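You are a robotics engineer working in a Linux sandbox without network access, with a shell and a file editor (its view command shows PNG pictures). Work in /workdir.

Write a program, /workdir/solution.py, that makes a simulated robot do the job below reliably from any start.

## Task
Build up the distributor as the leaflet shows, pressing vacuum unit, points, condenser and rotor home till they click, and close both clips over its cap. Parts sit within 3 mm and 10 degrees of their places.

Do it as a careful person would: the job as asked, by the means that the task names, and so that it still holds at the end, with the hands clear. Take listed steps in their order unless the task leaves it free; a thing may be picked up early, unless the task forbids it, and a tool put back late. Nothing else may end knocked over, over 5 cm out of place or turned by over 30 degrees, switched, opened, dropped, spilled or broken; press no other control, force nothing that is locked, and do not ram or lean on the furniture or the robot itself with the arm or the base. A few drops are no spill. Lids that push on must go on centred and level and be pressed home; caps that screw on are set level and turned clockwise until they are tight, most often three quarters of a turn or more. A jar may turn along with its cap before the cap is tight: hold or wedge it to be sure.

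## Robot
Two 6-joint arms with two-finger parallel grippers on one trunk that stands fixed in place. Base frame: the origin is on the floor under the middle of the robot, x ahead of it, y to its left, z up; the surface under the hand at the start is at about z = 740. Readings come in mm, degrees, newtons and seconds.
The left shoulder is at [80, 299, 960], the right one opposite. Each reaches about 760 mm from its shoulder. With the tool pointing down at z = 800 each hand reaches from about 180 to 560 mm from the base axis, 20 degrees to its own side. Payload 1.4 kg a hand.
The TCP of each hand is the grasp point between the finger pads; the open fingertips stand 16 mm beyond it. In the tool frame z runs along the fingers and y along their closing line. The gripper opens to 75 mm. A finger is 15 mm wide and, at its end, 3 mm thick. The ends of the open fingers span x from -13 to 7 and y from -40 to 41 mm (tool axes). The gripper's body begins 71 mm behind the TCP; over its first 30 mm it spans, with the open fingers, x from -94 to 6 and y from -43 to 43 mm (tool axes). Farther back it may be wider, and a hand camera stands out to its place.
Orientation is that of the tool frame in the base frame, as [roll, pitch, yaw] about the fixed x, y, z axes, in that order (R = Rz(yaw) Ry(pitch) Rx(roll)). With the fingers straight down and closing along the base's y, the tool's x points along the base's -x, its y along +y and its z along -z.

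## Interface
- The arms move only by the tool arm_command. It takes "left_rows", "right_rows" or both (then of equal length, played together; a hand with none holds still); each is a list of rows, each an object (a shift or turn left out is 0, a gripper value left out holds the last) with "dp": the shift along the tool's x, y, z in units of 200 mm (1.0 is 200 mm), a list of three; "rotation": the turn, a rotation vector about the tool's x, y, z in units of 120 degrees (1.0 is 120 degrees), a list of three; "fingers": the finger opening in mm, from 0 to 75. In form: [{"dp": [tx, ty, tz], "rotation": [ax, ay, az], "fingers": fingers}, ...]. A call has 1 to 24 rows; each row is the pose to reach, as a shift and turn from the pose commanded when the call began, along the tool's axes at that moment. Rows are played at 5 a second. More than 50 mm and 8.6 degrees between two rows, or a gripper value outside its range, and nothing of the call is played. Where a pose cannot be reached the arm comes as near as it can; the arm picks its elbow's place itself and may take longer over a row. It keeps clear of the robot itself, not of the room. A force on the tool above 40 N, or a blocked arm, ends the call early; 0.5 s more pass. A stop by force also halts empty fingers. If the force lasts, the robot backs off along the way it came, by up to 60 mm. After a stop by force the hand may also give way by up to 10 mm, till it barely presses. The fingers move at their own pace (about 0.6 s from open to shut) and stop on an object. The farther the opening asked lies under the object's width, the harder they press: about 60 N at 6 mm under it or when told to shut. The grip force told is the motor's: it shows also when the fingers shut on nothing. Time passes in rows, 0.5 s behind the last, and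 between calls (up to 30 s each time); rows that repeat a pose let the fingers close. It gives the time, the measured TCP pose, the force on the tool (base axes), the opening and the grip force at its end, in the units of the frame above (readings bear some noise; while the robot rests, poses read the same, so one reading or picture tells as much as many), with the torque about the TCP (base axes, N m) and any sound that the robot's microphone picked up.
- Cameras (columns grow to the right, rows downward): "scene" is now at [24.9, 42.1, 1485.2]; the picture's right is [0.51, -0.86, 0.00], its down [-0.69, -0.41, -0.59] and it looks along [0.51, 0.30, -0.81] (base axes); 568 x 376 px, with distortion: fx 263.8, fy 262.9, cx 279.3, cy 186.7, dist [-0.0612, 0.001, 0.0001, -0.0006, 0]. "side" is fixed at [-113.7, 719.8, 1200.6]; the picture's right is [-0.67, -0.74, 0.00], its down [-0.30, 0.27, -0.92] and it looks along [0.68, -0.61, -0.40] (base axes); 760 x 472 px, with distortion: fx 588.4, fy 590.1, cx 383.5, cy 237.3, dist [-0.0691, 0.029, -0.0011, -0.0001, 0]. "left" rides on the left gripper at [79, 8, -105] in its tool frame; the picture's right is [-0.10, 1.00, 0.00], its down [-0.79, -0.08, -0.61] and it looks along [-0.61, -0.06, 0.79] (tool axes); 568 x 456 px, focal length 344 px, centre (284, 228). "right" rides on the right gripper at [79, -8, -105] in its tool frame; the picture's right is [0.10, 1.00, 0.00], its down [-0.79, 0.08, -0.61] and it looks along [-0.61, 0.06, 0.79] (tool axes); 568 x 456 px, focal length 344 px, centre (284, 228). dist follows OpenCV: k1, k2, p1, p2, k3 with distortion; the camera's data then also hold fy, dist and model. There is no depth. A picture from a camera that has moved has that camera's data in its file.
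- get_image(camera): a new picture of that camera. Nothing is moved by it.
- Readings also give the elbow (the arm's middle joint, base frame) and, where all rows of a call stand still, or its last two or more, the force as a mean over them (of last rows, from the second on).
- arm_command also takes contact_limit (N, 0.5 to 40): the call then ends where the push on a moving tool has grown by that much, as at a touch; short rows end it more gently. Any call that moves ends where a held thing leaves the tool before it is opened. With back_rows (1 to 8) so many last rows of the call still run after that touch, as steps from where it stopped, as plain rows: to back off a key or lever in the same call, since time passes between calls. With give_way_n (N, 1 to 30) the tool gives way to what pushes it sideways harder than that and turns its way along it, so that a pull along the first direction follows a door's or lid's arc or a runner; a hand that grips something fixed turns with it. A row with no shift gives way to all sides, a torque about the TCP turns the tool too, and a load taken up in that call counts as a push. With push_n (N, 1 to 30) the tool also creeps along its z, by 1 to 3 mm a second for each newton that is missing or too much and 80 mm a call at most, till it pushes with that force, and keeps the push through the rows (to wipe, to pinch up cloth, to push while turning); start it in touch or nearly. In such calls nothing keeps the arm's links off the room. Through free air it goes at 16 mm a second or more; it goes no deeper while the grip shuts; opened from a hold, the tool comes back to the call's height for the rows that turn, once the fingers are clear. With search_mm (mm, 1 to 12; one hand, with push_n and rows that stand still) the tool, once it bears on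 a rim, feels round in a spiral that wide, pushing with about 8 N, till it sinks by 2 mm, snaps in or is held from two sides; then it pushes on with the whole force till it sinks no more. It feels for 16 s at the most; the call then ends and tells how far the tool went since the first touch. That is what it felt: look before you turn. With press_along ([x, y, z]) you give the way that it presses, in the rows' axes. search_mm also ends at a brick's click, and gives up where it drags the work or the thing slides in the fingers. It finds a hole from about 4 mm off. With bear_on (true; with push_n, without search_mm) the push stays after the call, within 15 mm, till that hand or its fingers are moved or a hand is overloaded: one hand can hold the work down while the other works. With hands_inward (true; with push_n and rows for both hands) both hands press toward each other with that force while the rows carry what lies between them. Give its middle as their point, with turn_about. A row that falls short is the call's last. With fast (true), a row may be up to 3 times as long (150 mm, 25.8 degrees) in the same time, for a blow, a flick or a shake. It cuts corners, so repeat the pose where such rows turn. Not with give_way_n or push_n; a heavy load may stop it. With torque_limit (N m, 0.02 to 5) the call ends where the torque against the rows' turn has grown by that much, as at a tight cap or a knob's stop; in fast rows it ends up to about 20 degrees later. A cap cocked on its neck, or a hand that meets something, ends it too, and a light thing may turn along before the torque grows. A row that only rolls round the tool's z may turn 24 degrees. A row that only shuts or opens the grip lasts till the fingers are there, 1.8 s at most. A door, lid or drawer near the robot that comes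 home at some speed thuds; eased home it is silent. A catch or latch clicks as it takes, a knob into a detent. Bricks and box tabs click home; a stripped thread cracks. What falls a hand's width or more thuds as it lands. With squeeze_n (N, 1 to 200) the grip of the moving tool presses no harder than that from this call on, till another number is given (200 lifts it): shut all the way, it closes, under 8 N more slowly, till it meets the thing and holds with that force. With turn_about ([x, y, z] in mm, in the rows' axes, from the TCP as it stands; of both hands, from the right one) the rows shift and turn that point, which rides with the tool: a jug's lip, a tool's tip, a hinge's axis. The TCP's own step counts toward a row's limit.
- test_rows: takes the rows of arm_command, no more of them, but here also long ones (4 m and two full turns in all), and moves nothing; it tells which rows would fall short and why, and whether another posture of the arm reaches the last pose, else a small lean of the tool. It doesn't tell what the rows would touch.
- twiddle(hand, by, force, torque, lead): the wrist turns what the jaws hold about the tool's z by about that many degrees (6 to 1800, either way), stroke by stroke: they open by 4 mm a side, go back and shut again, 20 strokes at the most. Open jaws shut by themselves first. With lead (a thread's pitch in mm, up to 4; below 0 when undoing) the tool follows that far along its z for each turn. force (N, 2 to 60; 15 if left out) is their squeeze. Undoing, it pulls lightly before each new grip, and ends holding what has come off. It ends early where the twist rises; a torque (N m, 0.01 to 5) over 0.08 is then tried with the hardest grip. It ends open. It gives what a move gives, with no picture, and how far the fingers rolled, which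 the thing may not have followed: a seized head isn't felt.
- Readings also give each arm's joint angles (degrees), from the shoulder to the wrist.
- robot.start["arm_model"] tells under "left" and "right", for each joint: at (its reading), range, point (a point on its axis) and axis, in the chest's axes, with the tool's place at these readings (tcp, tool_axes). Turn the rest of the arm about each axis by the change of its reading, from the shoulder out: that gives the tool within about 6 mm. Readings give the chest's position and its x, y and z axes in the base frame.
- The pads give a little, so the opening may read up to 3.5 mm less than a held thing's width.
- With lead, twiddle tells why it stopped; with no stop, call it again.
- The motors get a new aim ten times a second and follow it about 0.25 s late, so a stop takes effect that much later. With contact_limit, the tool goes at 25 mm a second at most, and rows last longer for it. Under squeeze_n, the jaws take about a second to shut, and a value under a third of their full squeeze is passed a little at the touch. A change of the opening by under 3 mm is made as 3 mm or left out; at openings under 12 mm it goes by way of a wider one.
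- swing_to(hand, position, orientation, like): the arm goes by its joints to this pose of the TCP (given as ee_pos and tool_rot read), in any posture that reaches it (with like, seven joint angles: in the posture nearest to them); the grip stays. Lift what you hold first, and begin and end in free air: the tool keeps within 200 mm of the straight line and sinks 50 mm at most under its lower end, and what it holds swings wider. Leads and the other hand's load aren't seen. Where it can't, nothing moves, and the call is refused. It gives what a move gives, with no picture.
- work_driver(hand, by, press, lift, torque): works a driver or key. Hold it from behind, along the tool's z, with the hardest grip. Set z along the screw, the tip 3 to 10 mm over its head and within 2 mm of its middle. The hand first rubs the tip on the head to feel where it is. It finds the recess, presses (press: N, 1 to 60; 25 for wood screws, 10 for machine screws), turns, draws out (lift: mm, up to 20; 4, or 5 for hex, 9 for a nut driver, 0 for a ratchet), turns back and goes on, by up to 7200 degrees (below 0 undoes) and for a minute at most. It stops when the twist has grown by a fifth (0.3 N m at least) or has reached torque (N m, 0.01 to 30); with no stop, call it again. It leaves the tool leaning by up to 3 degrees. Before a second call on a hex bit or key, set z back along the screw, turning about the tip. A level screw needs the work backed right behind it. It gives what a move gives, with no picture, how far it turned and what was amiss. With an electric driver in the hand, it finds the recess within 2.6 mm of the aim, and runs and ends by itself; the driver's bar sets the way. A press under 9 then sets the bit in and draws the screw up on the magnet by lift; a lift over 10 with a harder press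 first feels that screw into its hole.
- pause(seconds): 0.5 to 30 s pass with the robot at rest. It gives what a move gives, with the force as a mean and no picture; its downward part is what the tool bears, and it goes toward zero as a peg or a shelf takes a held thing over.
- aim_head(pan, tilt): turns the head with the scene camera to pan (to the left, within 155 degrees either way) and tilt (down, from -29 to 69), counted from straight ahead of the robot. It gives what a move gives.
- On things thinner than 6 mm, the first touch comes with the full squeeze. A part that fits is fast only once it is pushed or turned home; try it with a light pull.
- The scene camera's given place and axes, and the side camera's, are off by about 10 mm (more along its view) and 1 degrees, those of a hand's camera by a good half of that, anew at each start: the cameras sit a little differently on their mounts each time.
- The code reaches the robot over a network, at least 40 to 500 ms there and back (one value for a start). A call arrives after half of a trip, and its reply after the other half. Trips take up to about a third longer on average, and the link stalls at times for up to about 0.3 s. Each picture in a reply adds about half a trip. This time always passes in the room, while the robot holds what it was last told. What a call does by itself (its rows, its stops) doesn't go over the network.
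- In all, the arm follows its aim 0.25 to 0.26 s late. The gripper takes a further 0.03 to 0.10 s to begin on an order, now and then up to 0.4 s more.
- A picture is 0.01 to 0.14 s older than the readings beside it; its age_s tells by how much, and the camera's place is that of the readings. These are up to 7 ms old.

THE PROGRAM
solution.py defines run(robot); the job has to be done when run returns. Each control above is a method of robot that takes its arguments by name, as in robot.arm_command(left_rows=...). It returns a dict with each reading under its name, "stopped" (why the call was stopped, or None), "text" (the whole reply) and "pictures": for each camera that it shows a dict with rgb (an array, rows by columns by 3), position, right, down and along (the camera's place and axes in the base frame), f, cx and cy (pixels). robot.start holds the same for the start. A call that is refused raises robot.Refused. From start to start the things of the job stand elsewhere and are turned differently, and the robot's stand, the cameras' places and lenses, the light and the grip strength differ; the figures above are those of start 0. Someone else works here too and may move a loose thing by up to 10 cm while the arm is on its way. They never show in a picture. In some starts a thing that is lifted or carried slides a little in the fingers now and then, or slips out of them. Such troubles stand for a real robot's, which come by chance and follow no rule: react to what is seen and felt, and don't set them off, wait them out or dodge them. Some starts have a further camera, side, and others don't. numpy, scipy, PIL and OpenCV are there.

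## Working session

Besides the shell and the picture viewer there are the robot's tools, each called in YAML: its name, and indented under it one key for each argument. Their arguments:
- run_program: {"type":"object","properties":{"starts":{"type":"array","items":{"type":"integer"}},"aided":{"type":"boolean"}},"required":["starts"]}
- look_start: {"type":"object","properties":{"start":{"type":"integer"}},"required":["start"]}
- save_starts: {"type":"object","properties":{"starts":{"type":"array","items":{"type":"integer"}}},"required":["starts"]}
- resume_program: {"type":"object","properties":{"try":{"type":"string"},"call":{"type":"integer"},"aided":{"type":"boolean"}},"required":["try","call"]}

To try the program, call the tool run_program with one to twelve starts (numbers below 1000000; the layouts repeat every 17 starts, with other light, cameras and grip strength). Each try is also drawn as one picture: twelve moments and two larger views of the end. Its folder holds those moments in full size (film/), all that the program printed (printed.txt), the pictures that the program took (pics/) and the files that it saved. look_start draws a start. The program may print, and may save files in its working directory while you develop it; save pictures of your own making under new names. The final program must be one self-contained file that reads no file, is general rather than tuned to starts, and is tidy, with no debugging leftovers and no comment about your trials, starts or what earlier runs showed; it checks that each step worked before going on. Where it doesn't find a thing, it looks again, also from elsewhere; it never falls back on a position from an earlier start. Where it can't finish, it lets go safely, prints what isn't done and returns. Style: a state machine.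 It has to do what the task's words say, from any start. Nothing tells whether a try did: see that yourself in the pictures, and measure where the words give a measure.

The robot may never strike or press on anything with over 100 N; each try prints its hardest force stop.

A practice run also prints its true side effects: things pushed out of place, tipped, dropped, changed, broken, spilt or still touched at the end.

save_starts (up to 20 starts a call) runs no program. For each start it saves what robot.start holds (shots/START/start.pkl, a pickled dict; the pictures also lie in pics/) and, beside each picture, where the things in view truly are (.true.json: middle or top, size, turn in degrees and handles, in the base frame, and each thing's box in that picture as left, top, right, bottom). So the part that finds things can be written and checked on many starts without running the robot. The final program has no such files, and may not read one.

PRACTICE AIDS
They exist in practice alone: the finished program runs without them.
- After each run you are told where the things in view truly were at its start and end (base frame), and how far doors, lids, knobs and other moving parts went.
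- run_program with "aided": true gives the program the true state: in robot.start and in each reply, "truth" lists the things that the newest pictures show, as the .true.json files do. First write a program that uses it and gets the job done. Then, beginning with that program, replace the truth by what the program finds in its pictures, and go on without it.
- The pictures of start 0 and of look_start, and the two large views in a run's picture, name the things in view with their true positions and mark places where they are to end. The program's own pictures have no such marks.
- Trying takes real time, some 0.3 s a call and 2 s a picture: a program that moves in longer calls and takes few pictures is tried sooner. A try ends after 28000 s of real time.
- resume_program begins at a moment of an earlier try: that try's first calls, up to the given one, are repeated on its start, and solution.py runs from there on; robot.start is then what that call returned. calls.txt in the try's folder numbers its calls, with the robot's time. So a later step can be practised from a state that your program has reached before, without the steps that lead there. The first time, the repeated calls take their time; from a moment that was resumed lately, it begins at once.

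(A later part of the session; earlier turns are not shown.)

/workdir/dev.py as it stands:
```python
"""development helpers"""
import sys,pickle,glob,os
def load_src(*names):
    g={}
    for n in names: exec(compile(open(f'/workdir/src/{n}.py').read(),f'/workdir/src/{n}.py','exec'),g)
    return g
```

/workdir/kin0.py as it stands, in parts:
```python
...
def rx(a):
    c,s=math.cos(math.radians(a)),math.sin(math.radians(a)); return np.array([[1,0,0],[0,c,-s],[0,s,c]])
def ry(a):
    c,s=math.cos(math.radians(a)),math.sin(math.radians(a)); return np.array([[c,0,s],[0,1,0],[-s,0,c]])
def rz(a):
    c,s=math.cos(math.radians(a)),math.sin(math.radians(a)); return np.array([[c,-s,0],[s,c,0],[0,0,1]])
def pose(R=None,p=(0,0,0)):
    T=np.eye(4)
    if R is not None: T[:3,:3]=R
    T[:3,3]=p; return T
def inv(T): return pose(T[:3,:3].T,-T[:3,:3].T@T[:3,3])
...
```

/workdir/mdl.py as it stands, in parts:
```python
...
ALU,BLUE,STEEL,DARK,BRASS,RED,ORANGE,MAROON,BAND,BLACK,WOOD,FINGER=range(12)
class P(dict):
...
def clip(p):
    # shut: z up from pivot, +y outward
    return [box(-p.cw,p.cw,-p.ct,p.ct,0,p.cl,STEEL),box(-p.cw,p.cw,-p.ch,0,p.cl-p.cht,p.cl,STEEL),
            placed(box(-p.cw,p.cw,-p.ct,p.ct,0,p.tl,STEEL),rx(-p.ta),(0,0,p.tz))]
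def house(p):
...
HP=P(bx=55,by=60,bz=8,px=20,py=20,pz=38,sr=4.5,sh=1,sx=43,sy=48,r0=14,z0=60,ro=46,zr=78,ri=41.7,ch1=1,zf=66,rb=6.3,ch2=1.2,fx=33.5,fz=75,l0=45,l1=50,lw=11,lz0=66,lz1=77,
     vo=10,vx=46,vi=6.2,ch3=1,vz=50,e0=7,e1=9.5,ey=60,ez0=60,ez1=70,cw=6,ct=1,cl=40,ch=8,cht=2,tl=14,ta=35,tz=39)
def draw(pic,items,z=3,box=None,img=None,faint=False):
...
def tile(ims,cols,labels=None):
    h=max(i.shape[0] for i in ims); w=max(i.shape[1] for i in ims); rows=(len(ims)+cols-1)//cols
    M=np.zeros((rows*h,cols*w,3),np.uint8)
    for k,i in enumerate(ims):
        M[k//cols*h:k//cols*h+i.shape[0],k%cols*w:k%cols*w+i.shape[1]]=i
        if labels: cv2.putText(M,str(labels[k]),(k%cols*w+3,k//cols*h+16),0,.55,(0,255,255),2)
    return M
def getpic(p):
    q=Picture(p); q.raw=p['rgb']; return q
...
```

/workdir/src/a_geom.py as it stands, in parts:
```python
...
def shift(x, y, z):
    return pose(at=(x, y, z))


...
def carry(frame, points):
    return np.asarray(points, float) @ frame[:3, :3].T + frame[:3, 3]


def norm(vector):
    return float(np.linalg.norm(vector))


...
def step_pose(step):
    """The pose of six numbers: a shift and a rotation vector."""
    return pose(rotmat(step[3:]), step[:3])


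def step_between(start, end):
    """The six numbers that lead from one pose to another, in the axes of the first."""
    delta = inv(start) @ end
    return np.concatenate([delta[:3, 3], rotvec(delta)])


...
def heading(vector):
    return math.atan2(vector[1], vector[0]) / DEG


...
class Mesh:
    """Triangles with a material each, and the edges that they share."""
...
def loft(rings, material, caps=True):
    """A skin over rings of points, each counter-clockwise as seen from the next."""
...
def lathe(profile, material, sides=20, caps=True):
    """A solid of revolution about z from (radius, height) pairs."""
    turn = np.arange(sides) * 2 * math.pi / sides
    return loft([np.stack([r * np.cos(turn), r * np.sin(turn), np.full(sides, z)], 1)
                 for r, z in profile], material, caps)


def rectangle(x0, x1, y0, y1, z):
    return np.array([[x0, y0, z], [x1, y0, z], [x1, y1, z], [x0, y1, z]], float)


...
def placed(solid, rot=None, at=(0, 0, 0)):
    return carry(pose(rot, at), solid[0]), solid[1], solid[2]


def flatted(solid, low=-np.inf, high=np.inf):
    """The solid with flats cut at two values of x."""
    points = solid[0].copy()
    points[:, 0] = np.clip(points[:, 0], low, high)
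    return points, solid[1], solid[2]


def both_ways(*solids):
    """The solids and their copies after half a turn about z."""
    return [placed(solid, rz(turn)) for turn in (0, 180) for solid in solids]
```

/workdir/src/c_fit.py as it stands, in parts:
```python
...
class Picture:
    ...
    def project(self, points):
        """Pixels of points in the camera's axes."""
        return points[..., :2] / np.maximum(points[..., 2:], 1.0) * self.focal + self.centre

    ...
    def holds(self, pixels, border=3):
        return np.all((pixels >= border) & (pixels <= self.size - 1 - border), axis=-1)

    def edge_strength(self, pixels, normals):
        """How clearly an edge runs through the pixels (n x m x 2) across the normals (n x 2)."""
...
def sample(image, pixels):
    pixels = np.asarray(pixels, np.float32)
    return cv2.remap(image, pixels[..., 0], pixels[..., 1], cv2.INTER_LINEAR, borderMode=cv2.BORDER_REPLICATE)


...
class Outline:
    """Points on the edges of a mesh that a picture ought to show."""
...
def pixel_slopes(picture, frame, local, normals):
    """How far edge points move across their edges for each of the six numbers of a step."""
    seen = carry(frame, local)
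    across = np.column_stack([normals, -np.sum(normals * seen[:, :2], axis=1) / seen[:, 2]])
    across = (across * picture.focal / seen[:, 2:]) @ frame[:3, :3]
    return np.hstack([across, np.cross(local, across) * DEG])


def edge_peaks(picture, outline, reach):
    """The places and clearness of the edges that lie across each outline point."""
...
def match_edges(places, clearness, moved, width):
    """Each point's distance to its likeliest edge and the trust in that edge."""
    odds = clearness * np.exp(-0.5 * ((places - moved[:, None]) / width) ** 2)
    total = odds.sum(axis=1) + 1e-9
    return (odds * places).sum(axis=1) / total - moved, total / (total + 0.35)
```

```bash
cd /workdir; cat >> mdl.py <<'E'
def refine(builder,prm,free,views,widths,sigp=2.0,sigT=(1.5,1.5,1.5,.5,.5,.5),others=None,verbose=True):
    """views: list of [pic,T(cam<-obj)]; joint fit of dimensions and per-view poses"""
    prm=P(prm); p0=dict(prm); T0=[v[1].copy() for v in views]; k=len(free); L0=np.diag(1/np.array(sigT,float)**2)
    for w in widths:
        m=Mesh(*builder(prm)); dV=[]
        for n in free:
            q=P(prm); q[n]+=0.01; dV.append((np.vstack([s[0] for s in builder(q)])-m.points)/0.01)
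        dV=np.array(dV).reshape(k,len(m.points),3); data=[]
        for vi,(pic,T) in enumerate(views):
            o=Outline(pic,m,T,others(pic,T) if others else ()); pl,cl=edge_peaks(pic,o,max(3,2.5*w)); J=pixel_slopes(pic,T,o.local,o.normals)
            e,sh=o.source; dP=dV[:,e[:,0]]*(1-sh)+dV[:,e[:,1]]*sh
            data.append((pl,cl,J,np.einsum('knj,nj->nk',dP,J[:,:3]),o.length,step_between(T0[vi],T)))
        n=len(views); x=np.zeros(k+6*n)
        for it in range(10):
            A=np.zeros((len(x),len(x))); b=np.zeros(len(x)); sc=[]
            A[:k,:k]+=np.eye(k)/sigp**2; b[:k]-=(x[:k]+np.array([prm[f]-p0[f] for f in free]))/sigp**2
            for i,(pl,cl,J,K,ln,x0) in enumerate(data):
                idx=np.r_[0:k,k+6*i:k+6*i+6]; JJ=np.hstack([K,J]); r,tr=match_edges(pl,cl,JJ@x[idx],w); W=tr*ln/(10*w*w)
                A[np.ix_(idx,idx)]+=JJ.T@(JJ*W[:,None]); b[idx]+=JJ.T@(W*r); s=idx[k:]; A[np.ix_(s,s)]+=L0; b[s]-=L0@(x[s]+x0); sc.append((tr*ln).sum()/max(ln.sum(),1))
            x+=np.linalg.solve(A,b)
        for j,f in enumerate(free): prm[f]=prm[f]+x[j]
        for i,v in enumerate(views): v[1]=v[1]@step_pose(x[k+6*i:k+6*i+6])
    sd=np.sqrt(np.diag(np.linalg.inv(A)))[:k]
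    if verbose: print('score',np.array(sc),np.mean(sc)); print(', '.join(f'{f}={prm[f]:.2f}'+('?' if s>.25 else '') for f,s in zip(free,sd)))
    return prm
def ortho(pic,T,z,lo,hi,S=8,grid=10,R=None):
    xs=np.arange(lo[0],hi[0],1/S); ys=np.arange(hi[1],lo[1],-1/S); g=np.stack(np.meshgrid(xs,ys),-1)
    X=np.dstack([g,np.full(g.shape[:2],float(z))]); X=X if R is None else X@R.T
    u=pic.project(carry(T,X)).astype(np.float32); im=cv2.remap(pic.raw[:,:,::-1],u[...,0],u[...,1],cv2.INTER_CUBIC)
    for x in range(int(math.ceil(lo[0]/grid)*grid),int(hi[0]),grid):
        for y in range(int(math.ceil(lo[1]/grid)*grid),int(hi[1]),grid):
            cv2.drawMarker(im,(int((x-lo[0])*S),int((hi[1]-y)*S)),(255,0,255) if x*y==0 else (0,255,0),cv2.MARKER_CROSS,5,1)
    return im
E
cat > t1.py <<'E'
from mdl import *
D=pickle.load(open('runs/006_start12/data.pkl','rb')); x,TS=pickle.load(open('runs/006_start12/kin.pkl','rb'))
H=shift(413,-25,740); ims=[]
for i,z in ((35,78),(53,78),(46,78),(48,8),(50,8),(47,8)):
    pic=getpic(D['pics'][i]); T=inv(TS[i-1])@H
    ims.append(ortho(pic,T,z,(-70,-70),(70,70),4))
cv2.imwrite('v/a.png',tile(ims,3))
E
python3 t1.py
```

```text
(no output)
```

View /workdir/v/a.png

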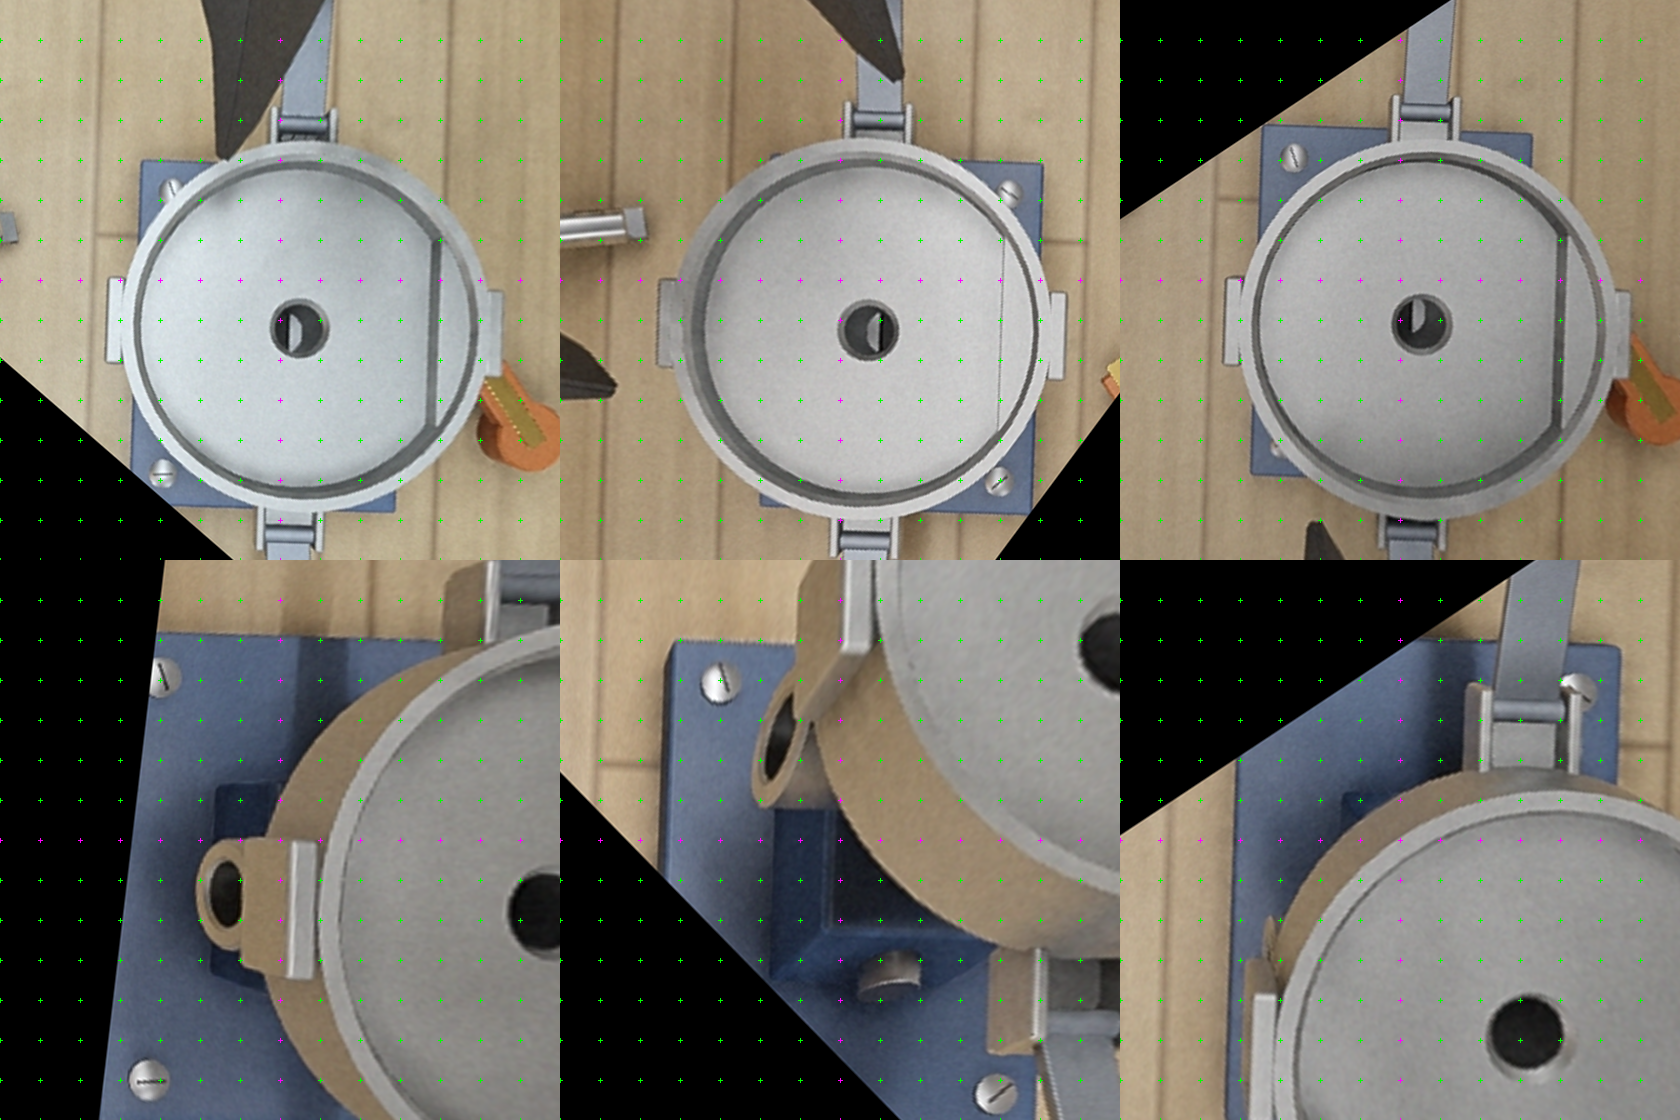

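```bash
cd /workdir; cat > t1.py <<'E'
from mdl import *
D=pickle.load(open('runs/006_start12/data.pkl','rb')); x,TS=pickle.load(open('runs/006_start12/kin.pkl','rb'))
H=pose(rz(-1.8),(413+6,-25-11.5,740)); ims=[]
HP.update(bx=45,by=60,sx=35,sy=50,px=22,py=22,pz=36,ro=46.5,ri=41.7,ch1=1.5,zf=68,z0=62,fz=76,l0=46.5,l1=51,lz0=62,lz1=75,vz=52,vx=48,ey=59,cl=40,fx=34)
ids=[i for i,p in enumerate(D['pics']) if p['tag']=='house']
views=[[getpic(D['pics'][i]),inv(TS[i-1])@H] for i in ids]
free=[k for k in HP if k not in('r0','sh','ta')]
p=refine(house,HP,free,views,(4,3,2.5,2,1.5,1.2,1,1,.8))
pickle.dump((dict(p),{i:v[1] for i,v in zip(ids,views)}),open('house.pkl','wb'))
m=Mesh(*house(p))
for i,v in zip(ids,views):
    print(i,step_between(H,TS[i-1]@v[1]))
    if i in(31,32,48,50): ims.append(draw(v[0],[(Outline(v[0],m,v[1],spacing=4),(0,0,255))],3,box=(130,0,430,200)))
cv2.imwrite('v/a.png',tile(ims,2))
E
time python3 t1.py
```

```text
score [0.55 0.53 0.56 0.51 0.52 0.55 0.53 0.55 0.56 0.53 0.56 0.53 0.55 0.55 0.56] 0.5437874662775108
bx=47.31, by=61.17, bz=6.97, px=21.42, py=23.16, pz=34.85?, sr=4.91, sx=35.67, sy=49.71, z0=55.92, ro=41.67, zr=80.39, ri=41.66, ch1=0.00, zf=72.18, rb=6.11, ch2=0.32, fx=33.65, fz=79.94, l0=42.03, l1=49.87, lw=9.66, lz0=63.56?, lz1=73.17, vo=10.34, vx=42.98, vi=8.43?, ch3=1.97, vz=53.65?, e0=8.80, e1=8.85, ey=59.09, ez0=60.34, ez1=69.09, cw=5.67, ct=0.65, cl=35.41, ch=6.22, cht=2.23, tl=12.51?, tz=33.64
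29 [-1.96 -0.12  0.39 -0.18  0.34  0.32]
30 [-2.38 -2.37 -0.15  0.    0.66 -0.23]
31 [-1.44 -1.66 -1.49 -0.19  0.67  0.06]
32 [-1.2  -0.83 -0.36 -0.38 -0.81 -0.6 ]
33 [ 1.34 -0.24  0.55  0.08 -1.27  0.07]
34 [ 1.21  1.33  0.07 -0.26  0.45 -0.08]
35 [-1.21 -0.46 -0.22  0.43  0.42 -0.08]
46 [-0.47 -0.09  3.43 -0.81 -0.14 -0.17]
47 [-0.6   0.43  2.51 -0.15  0.11  0.01]
48 [-1.74  0.93  2.72 -0.2  -1.82 -0.04]
49 [-2.02 -0.63  3.    0.46  0.42 -0.05]
50 [-2.31 -1.99  2.29  0.32 -0.91  0.03]
51 [-0.84 -0.84  1.83 -0.34  0.26  0.09]
52 [-0.2  -0.4   2.78 -0.01  0.51  0.5 ]
53 [ 0.32 -0.18  3.93  1.13  0.61 -0.39]
real	0m5.373s
user	0m8.083s
sys	0m0.301s
```

View /workdir/v/a.png

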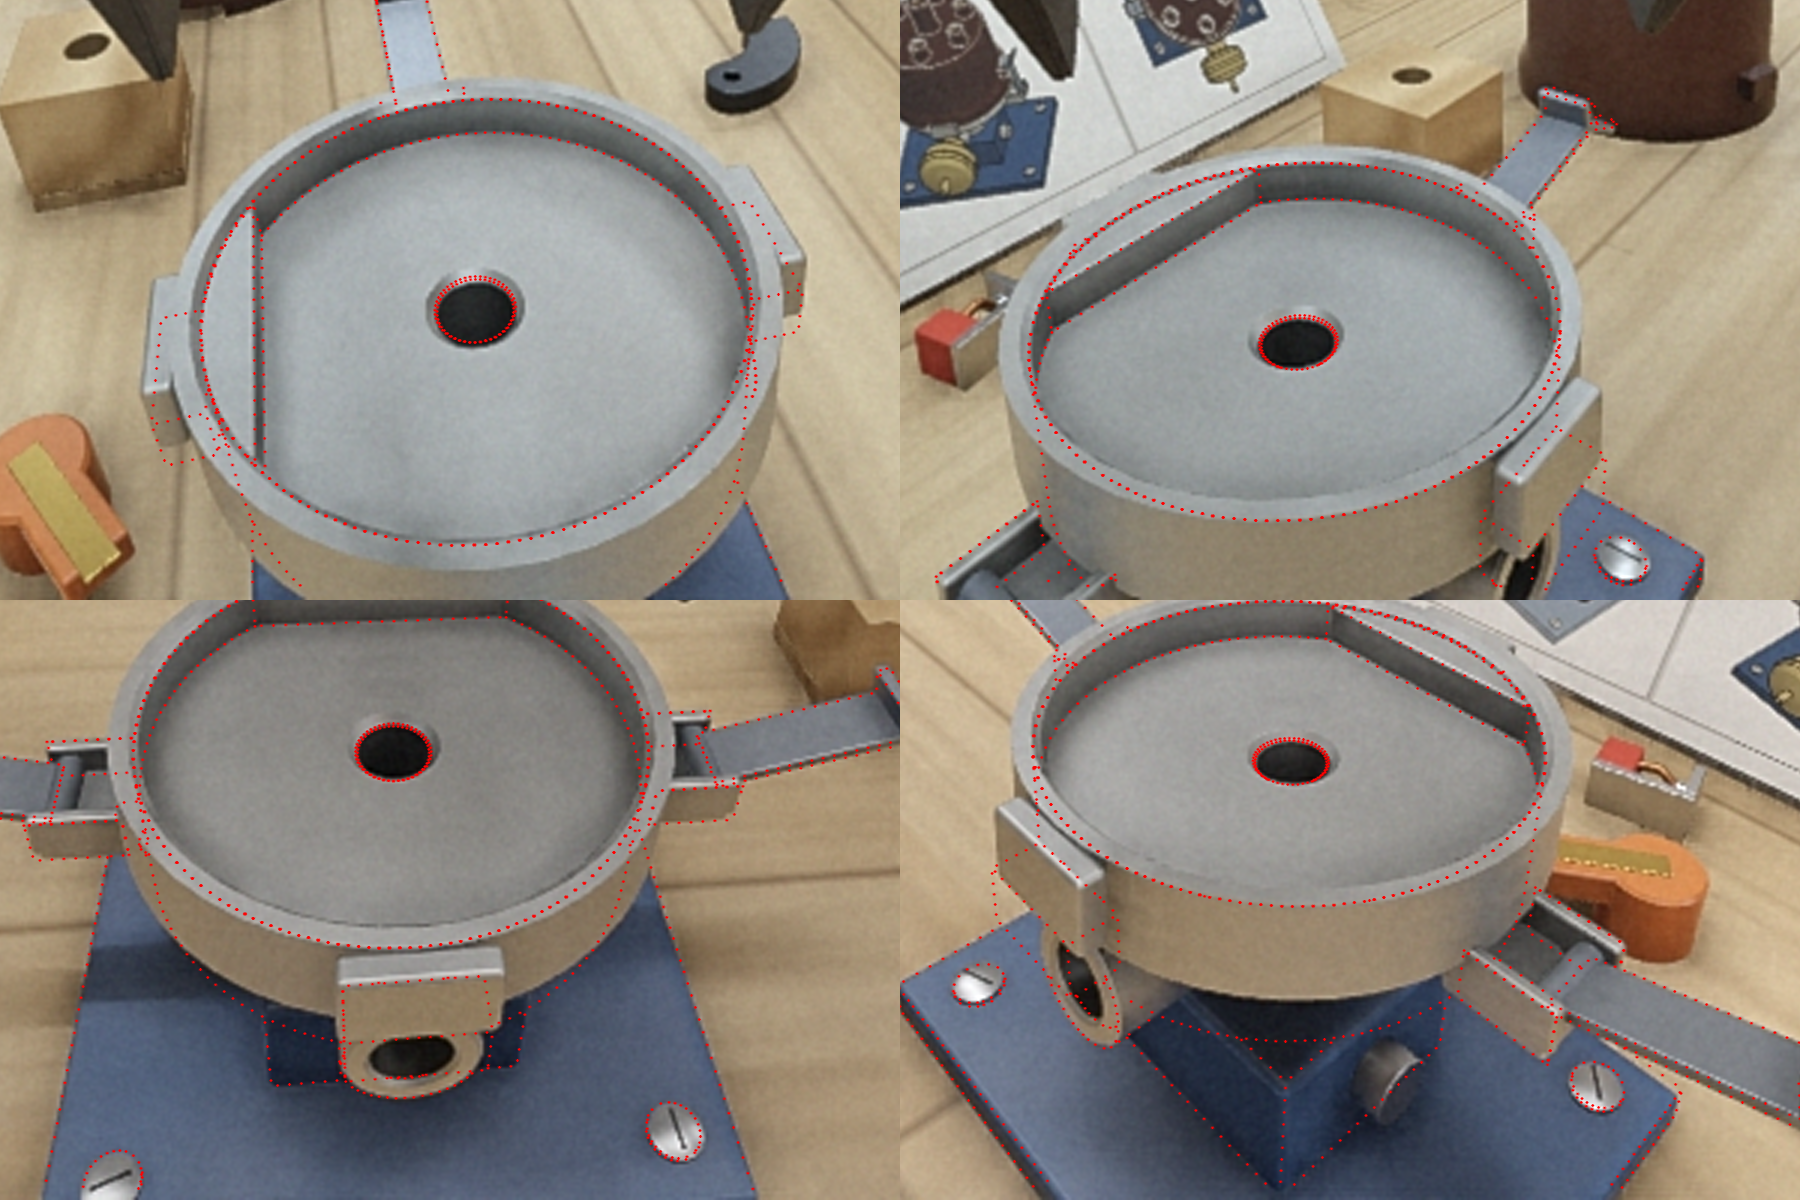

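```bash
cd /workdir; cat >> mdl.py <<'E'
def accum(views,curve,lo,hi,S=20,cell=0.15,grid=1):
    """edge evidence for a family of curves curve(a,b)->(n,k,3) points along each curve"""
    a=np.arange(lo[0],hi[0],cell); b=np.arange(hi[1],lo[1],-cell); A,B=np.meshgrid(a,b); A=A.ravel();B=B.ravel(); acc=np.zeros(len(A)); 
    X,dX=curve(A,B)
    for pic,T in views:
        u=pic.project(carry(T,X)); t=pic.project(carry(T,X+0.1*dX))-u; t/=np.linalg.norm(t,axis=2,keepdims=True)+1e-9
        for c in range(0,len(A),30000):
            sl=slice(c,c+30000); dx,dy=sample(pic.dx,u[sl]),sample(pic.dy,u[sl]); tx,ty=t[sl,:,:1],t[sl,:,1:]
            s=np.maximum(np.sqrt(((dx*ty-dy*tx)**2).mean(2))-np.sqrt(((dx*tx+dy*ty)**2).mean(2)),0)
            acc[sl]+=(np.minimum(s,12)*pic.holds(u[sl])).mean(1)
    acc=acc.reshape(len(b),len(a)); acc=(acc-acc.min())/np.ptp(acc)
    im=cv2.applyColorMap((cv2.resize(acc,None,fx=S*cell,fy=S*cell,interpolation=cv2.INTER_CUBIC).clip(0,1)*255).astype(np.uint8),cv2.COLORMAP_INFERNO)
    for x in range(int(math.ceil(lo[0])),int(hi[0])+1):
        for y in range(int(math.ceil(lo[1])),int(hi[1])+1):
            if x%5==0 and y%5==0:
                c=(int((x-lo[0])*S),int((hi[1]-y)*S)); cv2.drawMarker(im,c,(0,255,0),cv2.MARKER_CROSS,5,1); cv2.putText(im,f'{x},{y}',(c[0]+2,c[1]-2),0,.33,(0,255,0),1)
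    from scipy.ndimage import maximum_filter
    pk=np.argwhere((acc==maximum_filter(acc,7))&(acc>.3)); pk=sorted(pk,key=lambda p:-acc[tuple(p)])[:14]
    print(' '.join(f'({a[j]:.1f},{b[i]:.1f}):{acc[i,j]:.2f}' for i,j in pk))
    return im
def circles(R=np.eye(3),at=(0,0,0),n=36,arc=(0,360)):
    t=np.radians(np.linspace(*arc,n,endpoint=False))
    def f(r,z):
        X=np.stack([r[:,None]*np.cos(t),r[:,None]*np.sin(t),z[:,None]+0*t],-1); d=np.stack([-np.sin(t),np.cos(t),0*t],-1)[None]
        return X@R.T+at,d@R.T
    return f
def lines(axis,t0,t1,n=10,mirror=False):
    t=np.linspace(t0,t1,n)
    def f(a,b):
        c=[a[:,None]+0*t,b[:,None]+0*t]; c.insert(axis,t+0*a[:,None]); X=np.stack(c,-1)
        if mirror: X=np.concatenate([X,X*[-1,-1,1]],1)
        return X,np.eye(3)[axis]
    return f
E
cat > t2.py <<'E'
from mdl import *
D=pickle.load(open('runs/006_start12/data.pkl','rb')); p,V=pickle.load(open('house.pkl','rb'))
views=[(getpic(D['pics'][i]),T) for i,T in V.items()]
ims=[accum(views,circles(),(36,60),(53,87)),accum(views,circles(),(2,62),(14,80)),accum(views,lines(1,-8,8,mirror=True),(42,60),(56,87)),accum(views,lines(1,-15,15),(28,66),(40,87)),
 accum([v for v,i in zip(views,V) if i in(32,33,34,47,48,50)],lambda y,z:(lambda t:(np.stack([-48.5+0*t+0*y[:,None],y[:,None]*np.cos(t),z[:,None]+y[:,None]*np.sin(t)],-1),np.stack([0*t,-np.sin(t),np.cos(t)],-1)[None]))(np.linspace(3,6.5,20)),(3,48),(14,66))]
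cv2.imwrite('v/a.png',tile(ims,5))
E
time python3 t2.py
```

```text
(41.7,80.4):1.00 (42.6,82.3):0.71 (41.7,83.7):0.70 (45.3,83.2):0.67 (41.1,72.6):0.64 (45.6,68.5):0.56 (42.7,76.9):0.54 (40.3,75.3):0.54 (40.2,76.9):0.53 (45.0,64.3):0.48 (43.5,66.0):0.47 (45.0,80.4):0.46 (47.5,74.2):0.42 (43.6,85.6):0.36
(6.3,71.4):1.00 (7.7,73.2):0.78
(42.0,79.0):1.00 (48.3,82.3):0.99 (42.3,82.0):0.82 (44.5,76.9):0.82 (49.2,67.6):0.70 (42.4,73.3):0.69 (42.0,72.4):0.68 (46.9,86.8):0.66 (49.9,72.7):0.64 (42.0,85.2):0.63 (44.8,63.0):0.63 (46.3,85.9):0.61 (48.0,68.8):0.60 (42.7,75.1):0.59
(33.4,79.9):1.00 (33.5,72.6):0.93 (32.5,81.4):0.90 (34.7,71.1):0.85 (36.2,69.6):0.64 (32.5,75.6):0.62 (37.4,68.5):0.61 (39.8,82.2):0.61 (39.8,87.0):0.59 (32.6,77.2):0.58 (39.8,80.5):0.57 (32.0,86.4):0.54 (32.2,85.8):0.54 (30.7,82.8):0.53
(5.7,65.7):1.00 (3.0,62.7):0.82 (9.4,65.1):0.76 (3.1,57.4):0.57
real	0m6.581s
user	0m6.381s
sys	0m0.530s
```

View /workdir/v/a.png

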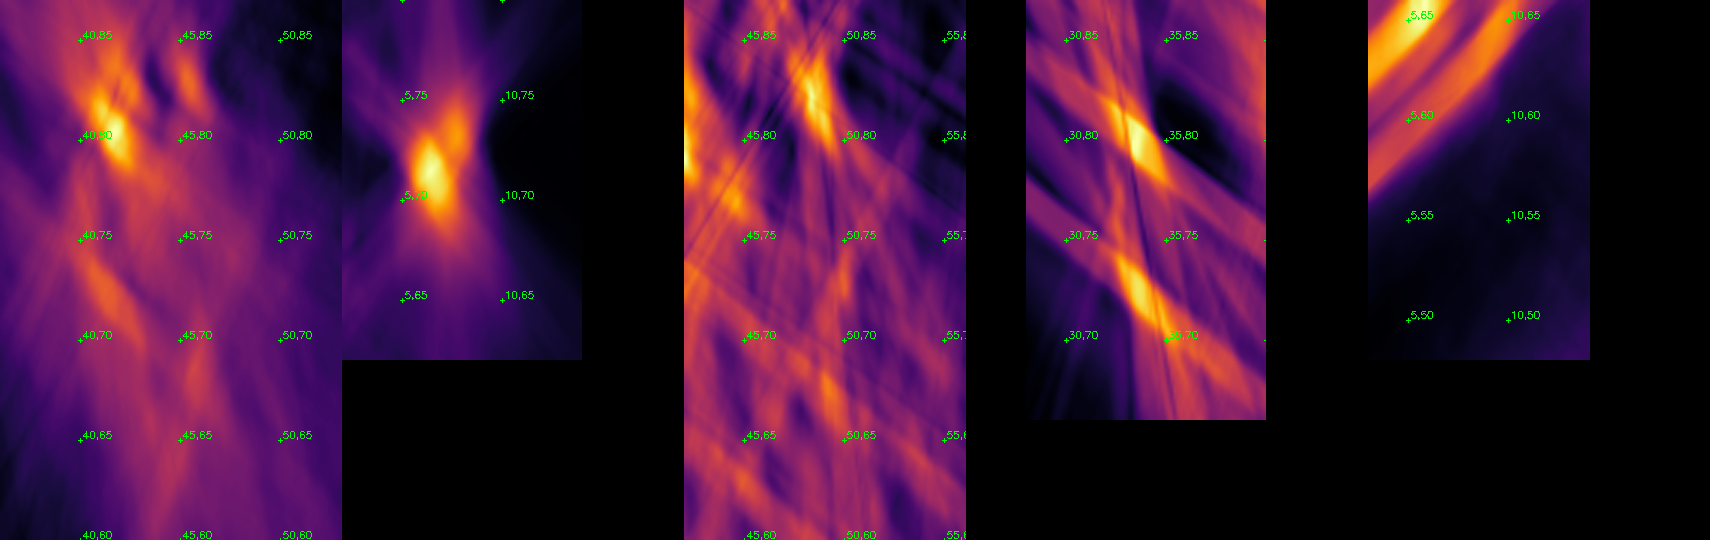

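```bash
cd /workdir; cat > t1.py <<'E'
from mdl import *
D=pickle.load(open('runs/006_start12/data.pkl','rb')); p,V=pickle.load(open('house.pkl','rb')); p=P(p)
p.update(ro=45.4,zr=82.5,ri=41.5,ch1=1.5,zf=72.7,rb=6.3,ch2=1.5,z0=66,fx=33.4,fz=80,l0=45.6,l1=48.8,lw=11,lz0=68,lz1=82.3,vo=10,vx=46,vi=6.3,ch3=1.2,vz=56,e0=6.8,e1=8.8,ez0=61,ez1=69,cl=35.4,ct=.8,tl=12.5)
ids=list(V); views=[[getpic(D['pics'][i]),V[i]] for i in ids]
free=[k for k in HP if k not in('r0','sh')]
p=refine(house,p,['vo','vx','vi','vz','lw','z0','lz0'],views,(2,1.5,1),sigT=(.01,)*6,verbose=False)
p=refine(house,p,free,views,(1,.8,.7,.6,.6))
pickle.dump((dict(p),{i:v[1] for i,v in zip(ids,views)}),open('house2.pkl','wb'))
m=Mesh(*house(p)); ims=[]
for i,v in zip(ids,views):
    if i in(33,32,48,50): ims.append(draw(v[0],[(Outline(v[0],m,v[1],spacing=4),(0,0,255))],3,box=(110,0,430,200)))
cv2.imwrite('v/a.png',tile(ims,2))
E
time python3 t1.py
```

```text
score [0.66 0.57 0.62 0.37 0.58 0.58 0.59 0.62 0.57 0.59 0.61 0.56 0.62 0.57 0.6 ] 0.5799532774836833
bx=46.76, by=60.56, bz=8.50, px=20.92, py=22.85, pz=34.93?, sr=4.90, sx=35.28, sy=49.16, z0=67.48, ro=45.19, zr=83.28, ri=40.73, ch1=1.36, zf=73.74, rb=6.08, ch2=1.56, fx=33.14, fz=80.91, l0=44.82, l1=48.39, lw=10.61, lz0=68.90, lz1=81.93, vo=10.66, vx=42.72, vi=5.83, ch3=0.09, vz=54.22, e0=6.98, e1=8.82, ey=58.74, ez0=60.45, ez1=68.96, cw=5.68, ct=0.78, cl=34.98, ch=6.48, cht=2.16, tl=12.51, ta=38.48?, tz=33.84
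real	0m4.395s
user	0m6.088s
sys	0m0.376s
```

View /workdir/v/a.png

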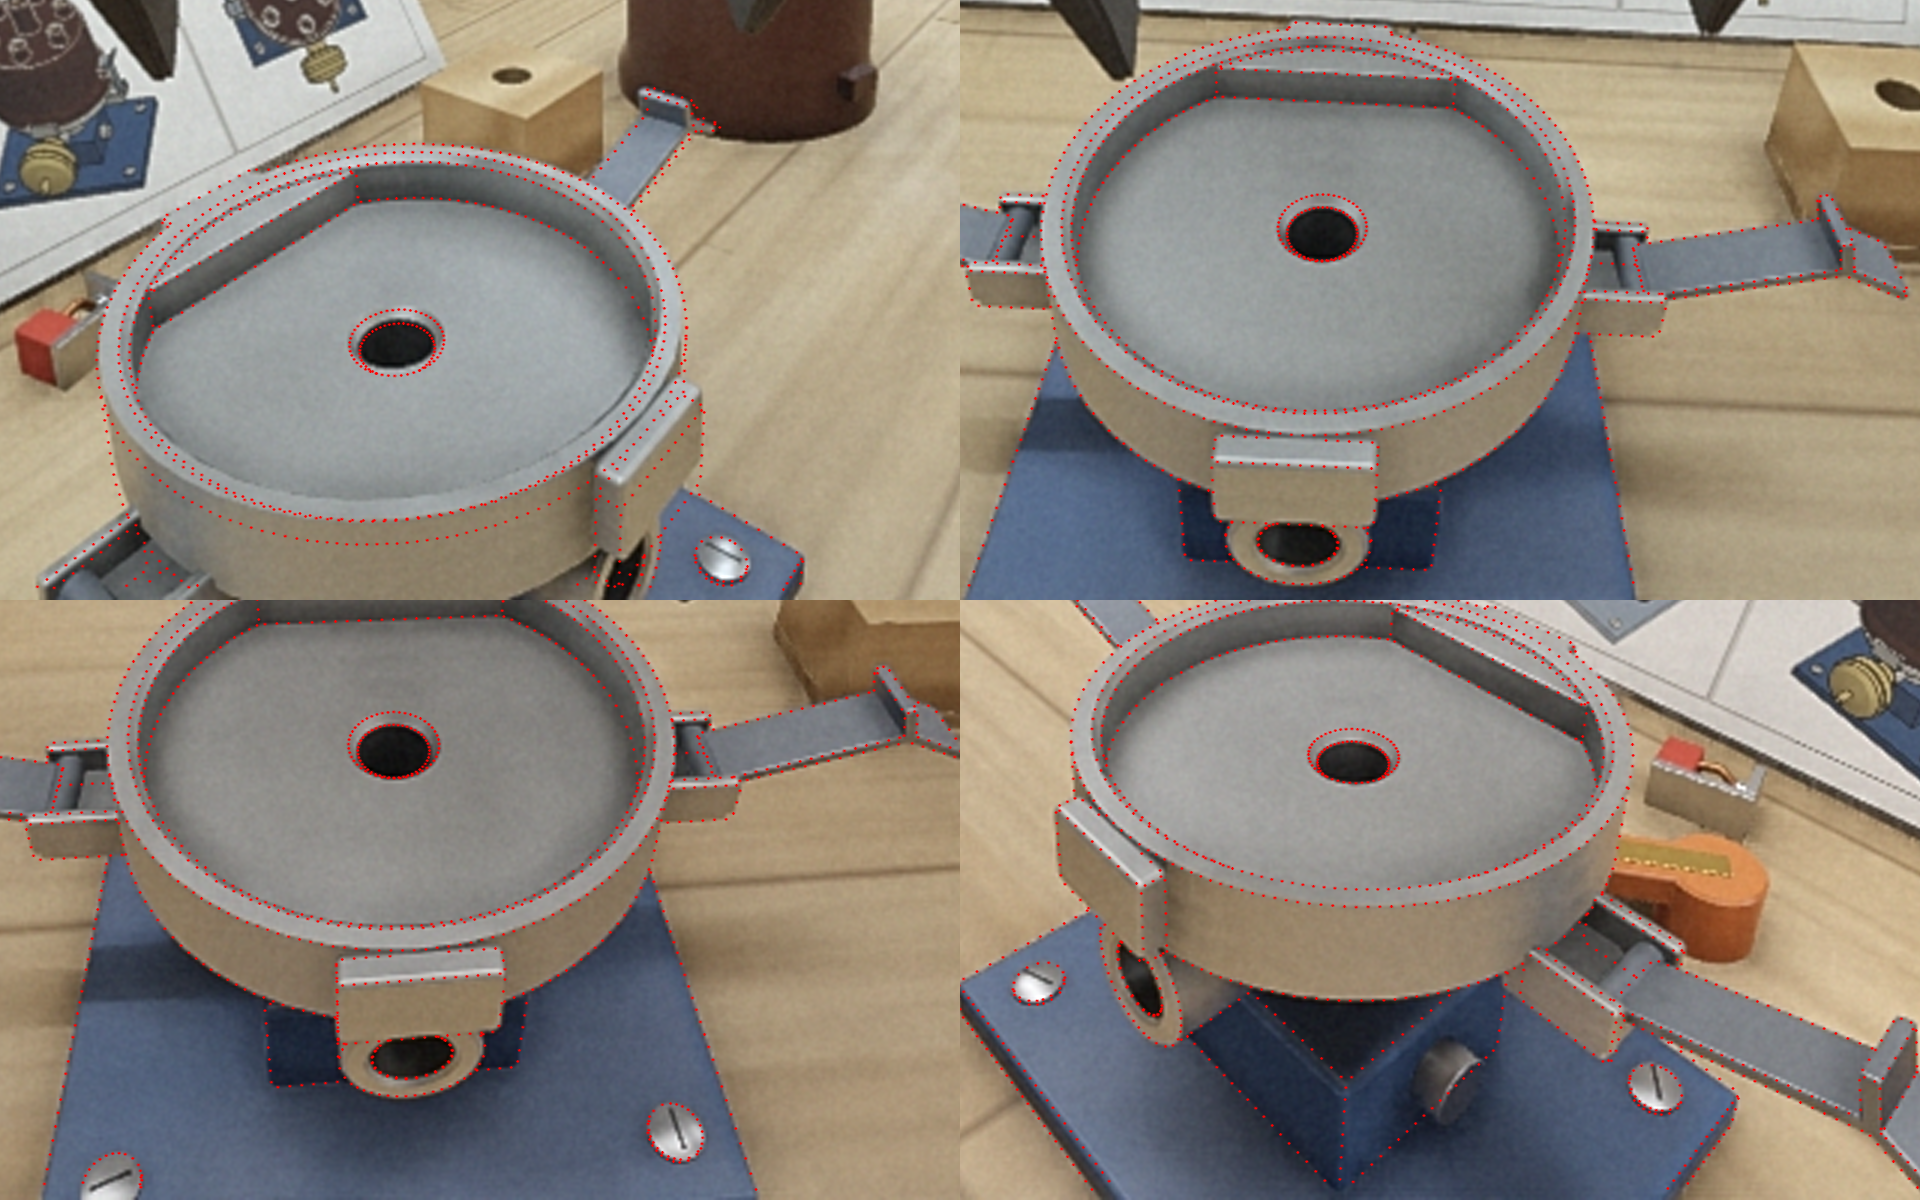

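```bash
cd /workdir; cat >> mdl.py <<'E'
def pocket(cx,cy,a,b,w,z0,z1,c):
    R=lambda g,z:rectangle(cx-a-g,cx+a+g,cy-b-g,cy+b+g,z)
    return loft([R(w,z0),R(w,z1),R(c,z1),R(0,z1-c),R(0,z0)],STEEL,caps=False)
def plate(p):
    return [flatted(lathe([(p.rb,0),(p.R,0),(p.R,p.t),(p.rb,p.t)],STEEL,48,caps=False),high=p.fx),
      lathe([(p.ro,p.t),(p.ro,p.h-p.c1),(p.ro-p.c1,p.h),(p.rb+p.c2,p.h),(p.rb,p.h-p.c2),(p.rb,0)],BRASS,24,caps=False),
      pocket(p.ax,p.ay,p.aa,p.ab,p.w,p.t,p.pz,p.pc),pocket(p.bx,p.by,p.ba,p.bb,p.w,p.t,p.pz,p.pc),
      placed(lathe([(p.sr,p.t),(p.sr,p.sz)],STEEL,12),None,(p.s1x,p.s1y,0)),placed(lathe([(p.sr,p.t),(p.sr,p.sz)],STEEL,12),None,(p.s2x,p.s2y,0))]
PP=P(rb=6.3,R=41,t=4,fx=33,ro=11,h=18,c1=.8,c2=1,ax=0,ay=24,aa=14.4,ab=7.4,w=1.8,pz=8,pc=.8,bx=0,by=-25,ba=12.4,bb=8.4,sr=2.8,sz=5.5,s1x=-31,s1y=0,s2x=23,s2y=0)
def vac(p):  # axis along x, plug tip at x=0 pointing +x
    pr=[(p.n2,-p.L),(p.n1,-p.L+p.nl),(p.n0,-p.L+p.nl),(p.n0,-p.x7),(p.r6,-p.x6),(p.rc,-p.x5),(p.rc,-p.x4),(p.rr,-p.x4),(p.rr,-p.x3),(p.rc,-p.x3),(p.rc,-p.x2),(p.r1,-p.x1b),(p.rn,-p.x1),(p.rn,-p.x0),(p.rp,-p.x0),(p.rp,-p.cp),(p.rp-p.cp,0)]
    return [placed(lathe(pr,[BRASS]*14+[STEEL]*2,32),ry(90))]
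VP=P(n2=2.2,n1=3.5,n0=2.5,nl=4,L=63,x7=49,r6=18,x6=47,rc=21,x5=43,x4=37.5,rr=22.5,x3=34.5,x2=29,r1=17,x1b=25,rn=10,x1=23,x0=12,rp=6,cp=1)
def points(p):
    return [box(-p.a,p.a,-p.b,p.b,0,p.t,STEEL),box(-p.r0,-p.r1,-p.rb,p.rb,p.t,p.rz,RED),box(p.w0,p.w1,-p.wb,p.wb,p.t,p.wz,STEEL),
       placed(lathe([(p.pr,p.rz),(p.pr,p.rz+p.ph)],BRASS,10),None,(-(p.r0+p.r1)/2,0,0))]
TP=P(a=14,b=7,t=3,r0=14,r1=2,rb=7,rz=16,w0=11.5,w1=14,wb=7,wz=16,pr=2.5,ph=1)
def cond(p):
    pr=[(p.re,-p.le),(p.re,-p.l),(p.r-p.c,-p.l),(p.r,-p.l+p.c),(p.r,-p.lb),(p.r+.2,-p.lb),(p.r+.2,p.lb)]; pr=pr[:6]+[(r,-z) for r,z in pr[:6]][::-1]
    return [box(-p.a,p.a,-p.b,p.b,0,p.t,STEEL),placed(lathe(pr,[BLACK,STEEL,STEEL,STEEL,BAND,BAND,BAND,STEEL,STEEL,STEEL,BLACK],20),ry(90),(0,0,p.z)),box(-p.sl,p.sl,-p.sb,p.sb,p.t,p.sz,STEEL)]
CP=P(a=12,b=8,t=2,re=4.5,le=12,l=11.5,r=7.5,c=1,lb=4,z=9.5,sl=4,sb=7.6,sz=8)
def shaft(p):
    s=[flatted(lathe([(p.rs-p.tc,0),(p.rs,p.tc),(p.rs,p.tz)],STEEL,20),-p.tw,p.tw),lathe([(p.rs,p.tz),(p.rs,p.c0)],STEEL,20),lathe([(p.rc,p.c0),(p.rc,p.d0)],STEEL,20),
       lathe([(p.R,p.d0),(p.R,p.d1)],DARK,48),lathe([(p.rh,p.d1),(p.rh,p.h1)],STEEL,24),lathe([(p.rn,p.h1),(p.rn,p.n1)],STEEL,20),
       flatted(lathe([(p.rt,p.n1),(p.rt,p.L-p.ct),(p.rt-p.ct,p.L)],STEEL,20),-p.fw,p.fw)]
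    return s+both_ways(placed(lathe([(p.pr,p.d1),(p.pr,p.pz-p.pc),(p.pr-p.pc,p.pz)],STEEL,10),None,(p.px,p.py,0)),placed(lathe([(p.qr,p.d1),(p.qr,p.qz)],STEEL,8),None,(p.qx,p.qy,0)))
SP=P(rs=6,tc=.5,tz=6,tw=2,c0=58,rc=9,d0=68,R=35,d1=71,rh=12,h1=76,rn=6,n1=82,rt=5,ct=1,L=94,fw=5.1,pr=1.8,pz=82,pc=.6,px=0,py=22,qr=1.3,qz=77,qx=30,qy=-11)
def weight(p): # origin on the shaft axis; hole at angle 0, body counter-clockwise
    t=np.radians(np.linspace(0,p.arc,13)); sec=lambda a:np.array([[r*math.cos(a),r*math.sin(a),z] for r,z in((p.r0,0),(p.r0,p.h),(p.r1,p.h),(p.r1,0))])
    t2=np.radians(np.linspace(180,360,11)); 
    rings=[sec(a) for a in t]
    c=(p.r0+p.r1)/2; e=(p.r1-p.r0)/2
    ends=[np.array([[c+sx*e*math.cos(a),-e*math.sin(a),z] for sx,z in((-1,0),(-1,p.h),(1,p.h),(1,0))]) for a in np.radians(np.linspace(80,16,5))]
    return [loft(ends+rings,DARK),placed(lathe([(p.rh,-.05),(p.rh,p.h+.05)],BLACK,12),None,(p.hx,p.hy,0))]
WP=P(r0=15,r1=29,h=9,arc=80,rh=2.4,hx=22,hy=0)
def rotor(p):
    return [lathe([(p.r,0),(p.r,p.h)],ORANGE,28),box(0,p.a,-p.b,p.b,p.z0,p.h,ORANGE),box(p.s0,p.s1,-p.sb,p.sb,p.h,p.sz,BRASS)]
RP=P(r=12,h=17,a=27,b=6.5,z0=9,s0=-3,s1=30,sb=3.3,sz=18)
def cap(p):
    s=[lathe([(p.r0,0),(p.r0,p.z1),(p.r2,p.z2),(p.r3,p.z3),(p.r4,p.z4),(p.r5,p.z5),(p.r6,p.z6)],MAROON,48)]
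    tower=lambda r,z0,z1,rb:[lathe([(r,z0),(r,z1-p.tc),(r-p.tc,z1),(rb,z1),(p.ri,z1),(p.ri,z1-8)],[MAROON,MAROON,MAROON,BRASS,BLACK],16)]
    s+=tower(p.cr,p.z5,p.cz,p.rb)+[placed(t,None,rz(60*k)@[p.tp,0,0]) for k in range(6) for t in tower(p.tr,p.z3,p.tz,p.rb)]
    return s+both_ways(box(-p.lw,p.lw,44,p.ly,p.lz0,p.lz1,MAROON))
KP=P(r0=49.5,z1=8,r2=48,z2=11,r3=46,z3=58,r4=38,z4=65,r5=22,z5=70,r6=8,z6=72,cr=9,cz=100,tr=6.5,tz=80,tp=33,tc=1,rb=4.2,ri=3,lw=7,ly=53,lz0=16,lz1=23)
def block(p): return [box(-p.a,p.a,-p.a,p.a,0,p.h,WOOD),lathe([(p.r,p.h-5),(p.r,p.h+.05)],BLACK,16)]
BP=P(a=22,h=40,r=7)
MODELS=dict(house=(house,HP),plate=(plate,PP),vac=(vac,VP),points=(points,TP),cond=(cond,CP),shaft=(shaft,SP),weight=(weight,WP),rotor=(rotor,RP),cap=(cap,KP),block=(block,BP))
def search(pics,cams,mesh,cands,R=5,stepmm=1):
    st=np.arange(-R,R+.1,stepmm); d=np.stack(np.meshgrid(st,st),-1).reshape(-1,2); d=np.c_[d,0*d[:,0]]; best=(-1,None)
    for T in cands:
        sc=0
        for pic,C in zip(pics,cams):
            o=Outline(pic,mesh,inv(C)@T,spacing=5)
            if len(o.pixels)<5: continue
            u=pic.project(carry(inv(C),carry(T,o.local)[:,None]+d[None])); s=pic.edge_strength(u,o.normals); sc=sc+(s**2/(s**2+.6)*o.length[:,None]).sum(0)/o.length.sum()
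        if np.max(sc)>best[0]: best=(np.max(sc),pose(None,d[np.argmax(sc)])@T)
    return best
E
cat > t3.py <<'E'
from mdl import *
D=pickle.load(open('runs/006_start12/data.pkl','rb')); x,TS=pickle.load(open('runs/006_start12/kin.pkl','rb'))
G=shift(413,-25,740)@inv(pose(rz(-1.8),(413+5,-25-11.7,740))); TS=[G@T for T in TS]
tg=dict(plate=('plate',(269,271)),vac=('vac',(304,149)),cond=('cond',(554,244)),shaft=('shaft',(279,2)),w1=('weight',(287,-241)),w2=('weight',(305,-155)),cap=('cap',(474,-292)),points=('points',(545,-34)),rotor=('rotor',(499,-50)))
out={}; ims=[]
for tag,(name,c) in tg.items():
    m=Mesh(*MODELS[name][0](MODELS[name][1])); ids=[i for i,p in enumerate(D['pics']) if p['tag']==tag and i!=98]
    Rs=[rx(90),rx(-90)] if name=='points' else [ry(65)@rz(a) for a in range(0,180,15)] if name=='shaft' else [np.eye(3)]
    cands=[]
    for R in Rs:
        for yaw in (range(0,360,6) if name!='shaft' else range(180,205,4)):
            Q=rz(yaw)@R; cands.append(pose(Q,(*(np.array(c)-(Q@m.middle)[:2]),740-(m.points@Q.T)[:,2].min())))
    sel=ids[::max(1,len(ids)//4)]
    s,T=search([getpic(D['pics'][i]) for i in sel],[TS[i-1] for i in sel],m,cands,6)
    print(tag,s/len(sel),carry(T,m.middle),heading(T[:3,0]),heading(T[:3,2])); out[tag]=(name,T,{i:inv(TS[i-1])@T for i in ids})
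    for i in sel[:2]:
        pic=getpic(D['pics'][i]); im=draw(pic,[(Outline(pic,m,inv(TS[i-1])@T,spacing=4),(0,0,255))],2.2 if name in('plate','shaft','vac') else 1.4 if name=='cap' else 3); ims.append(im[:330,:330])
pickle.dump(out,open('parts0.pkl','wb')); cv2.imwrite('v/a.png',tile(ims,6))
E
time python3 t3.py
```

```text
plate 0.5350529410211882 [268. 271. 749.] 18.0 0.0
vac 0.3257131019333302 [302.  150.  762.5] -30.00000000000003 0.0
cond 0.3566590758191472 [553.  242.  748.6] 72.0 0.0
shaft 0.47377434069418967 [278.     2.   762.85] -168.0 -168.0
w1 0.5745039486357334 [ 287.   -238.    744.55] 90.0 0.0
w2 0.5493233587224415 [ 305.   -152.    744.55] 90.0 0.0
cap 0.5399598010058577 [ 475. -291.  790.] -102.00000000000003 0.0
points 0.5072996588854564 [546. -35. 747.] -78.0 12.000000000000005
rotor 0.6168654284310497 [499. -49. 749.] 126.0 0.0
real	0m26.656s
user	0m26.321s
sys	0m1.467s
```

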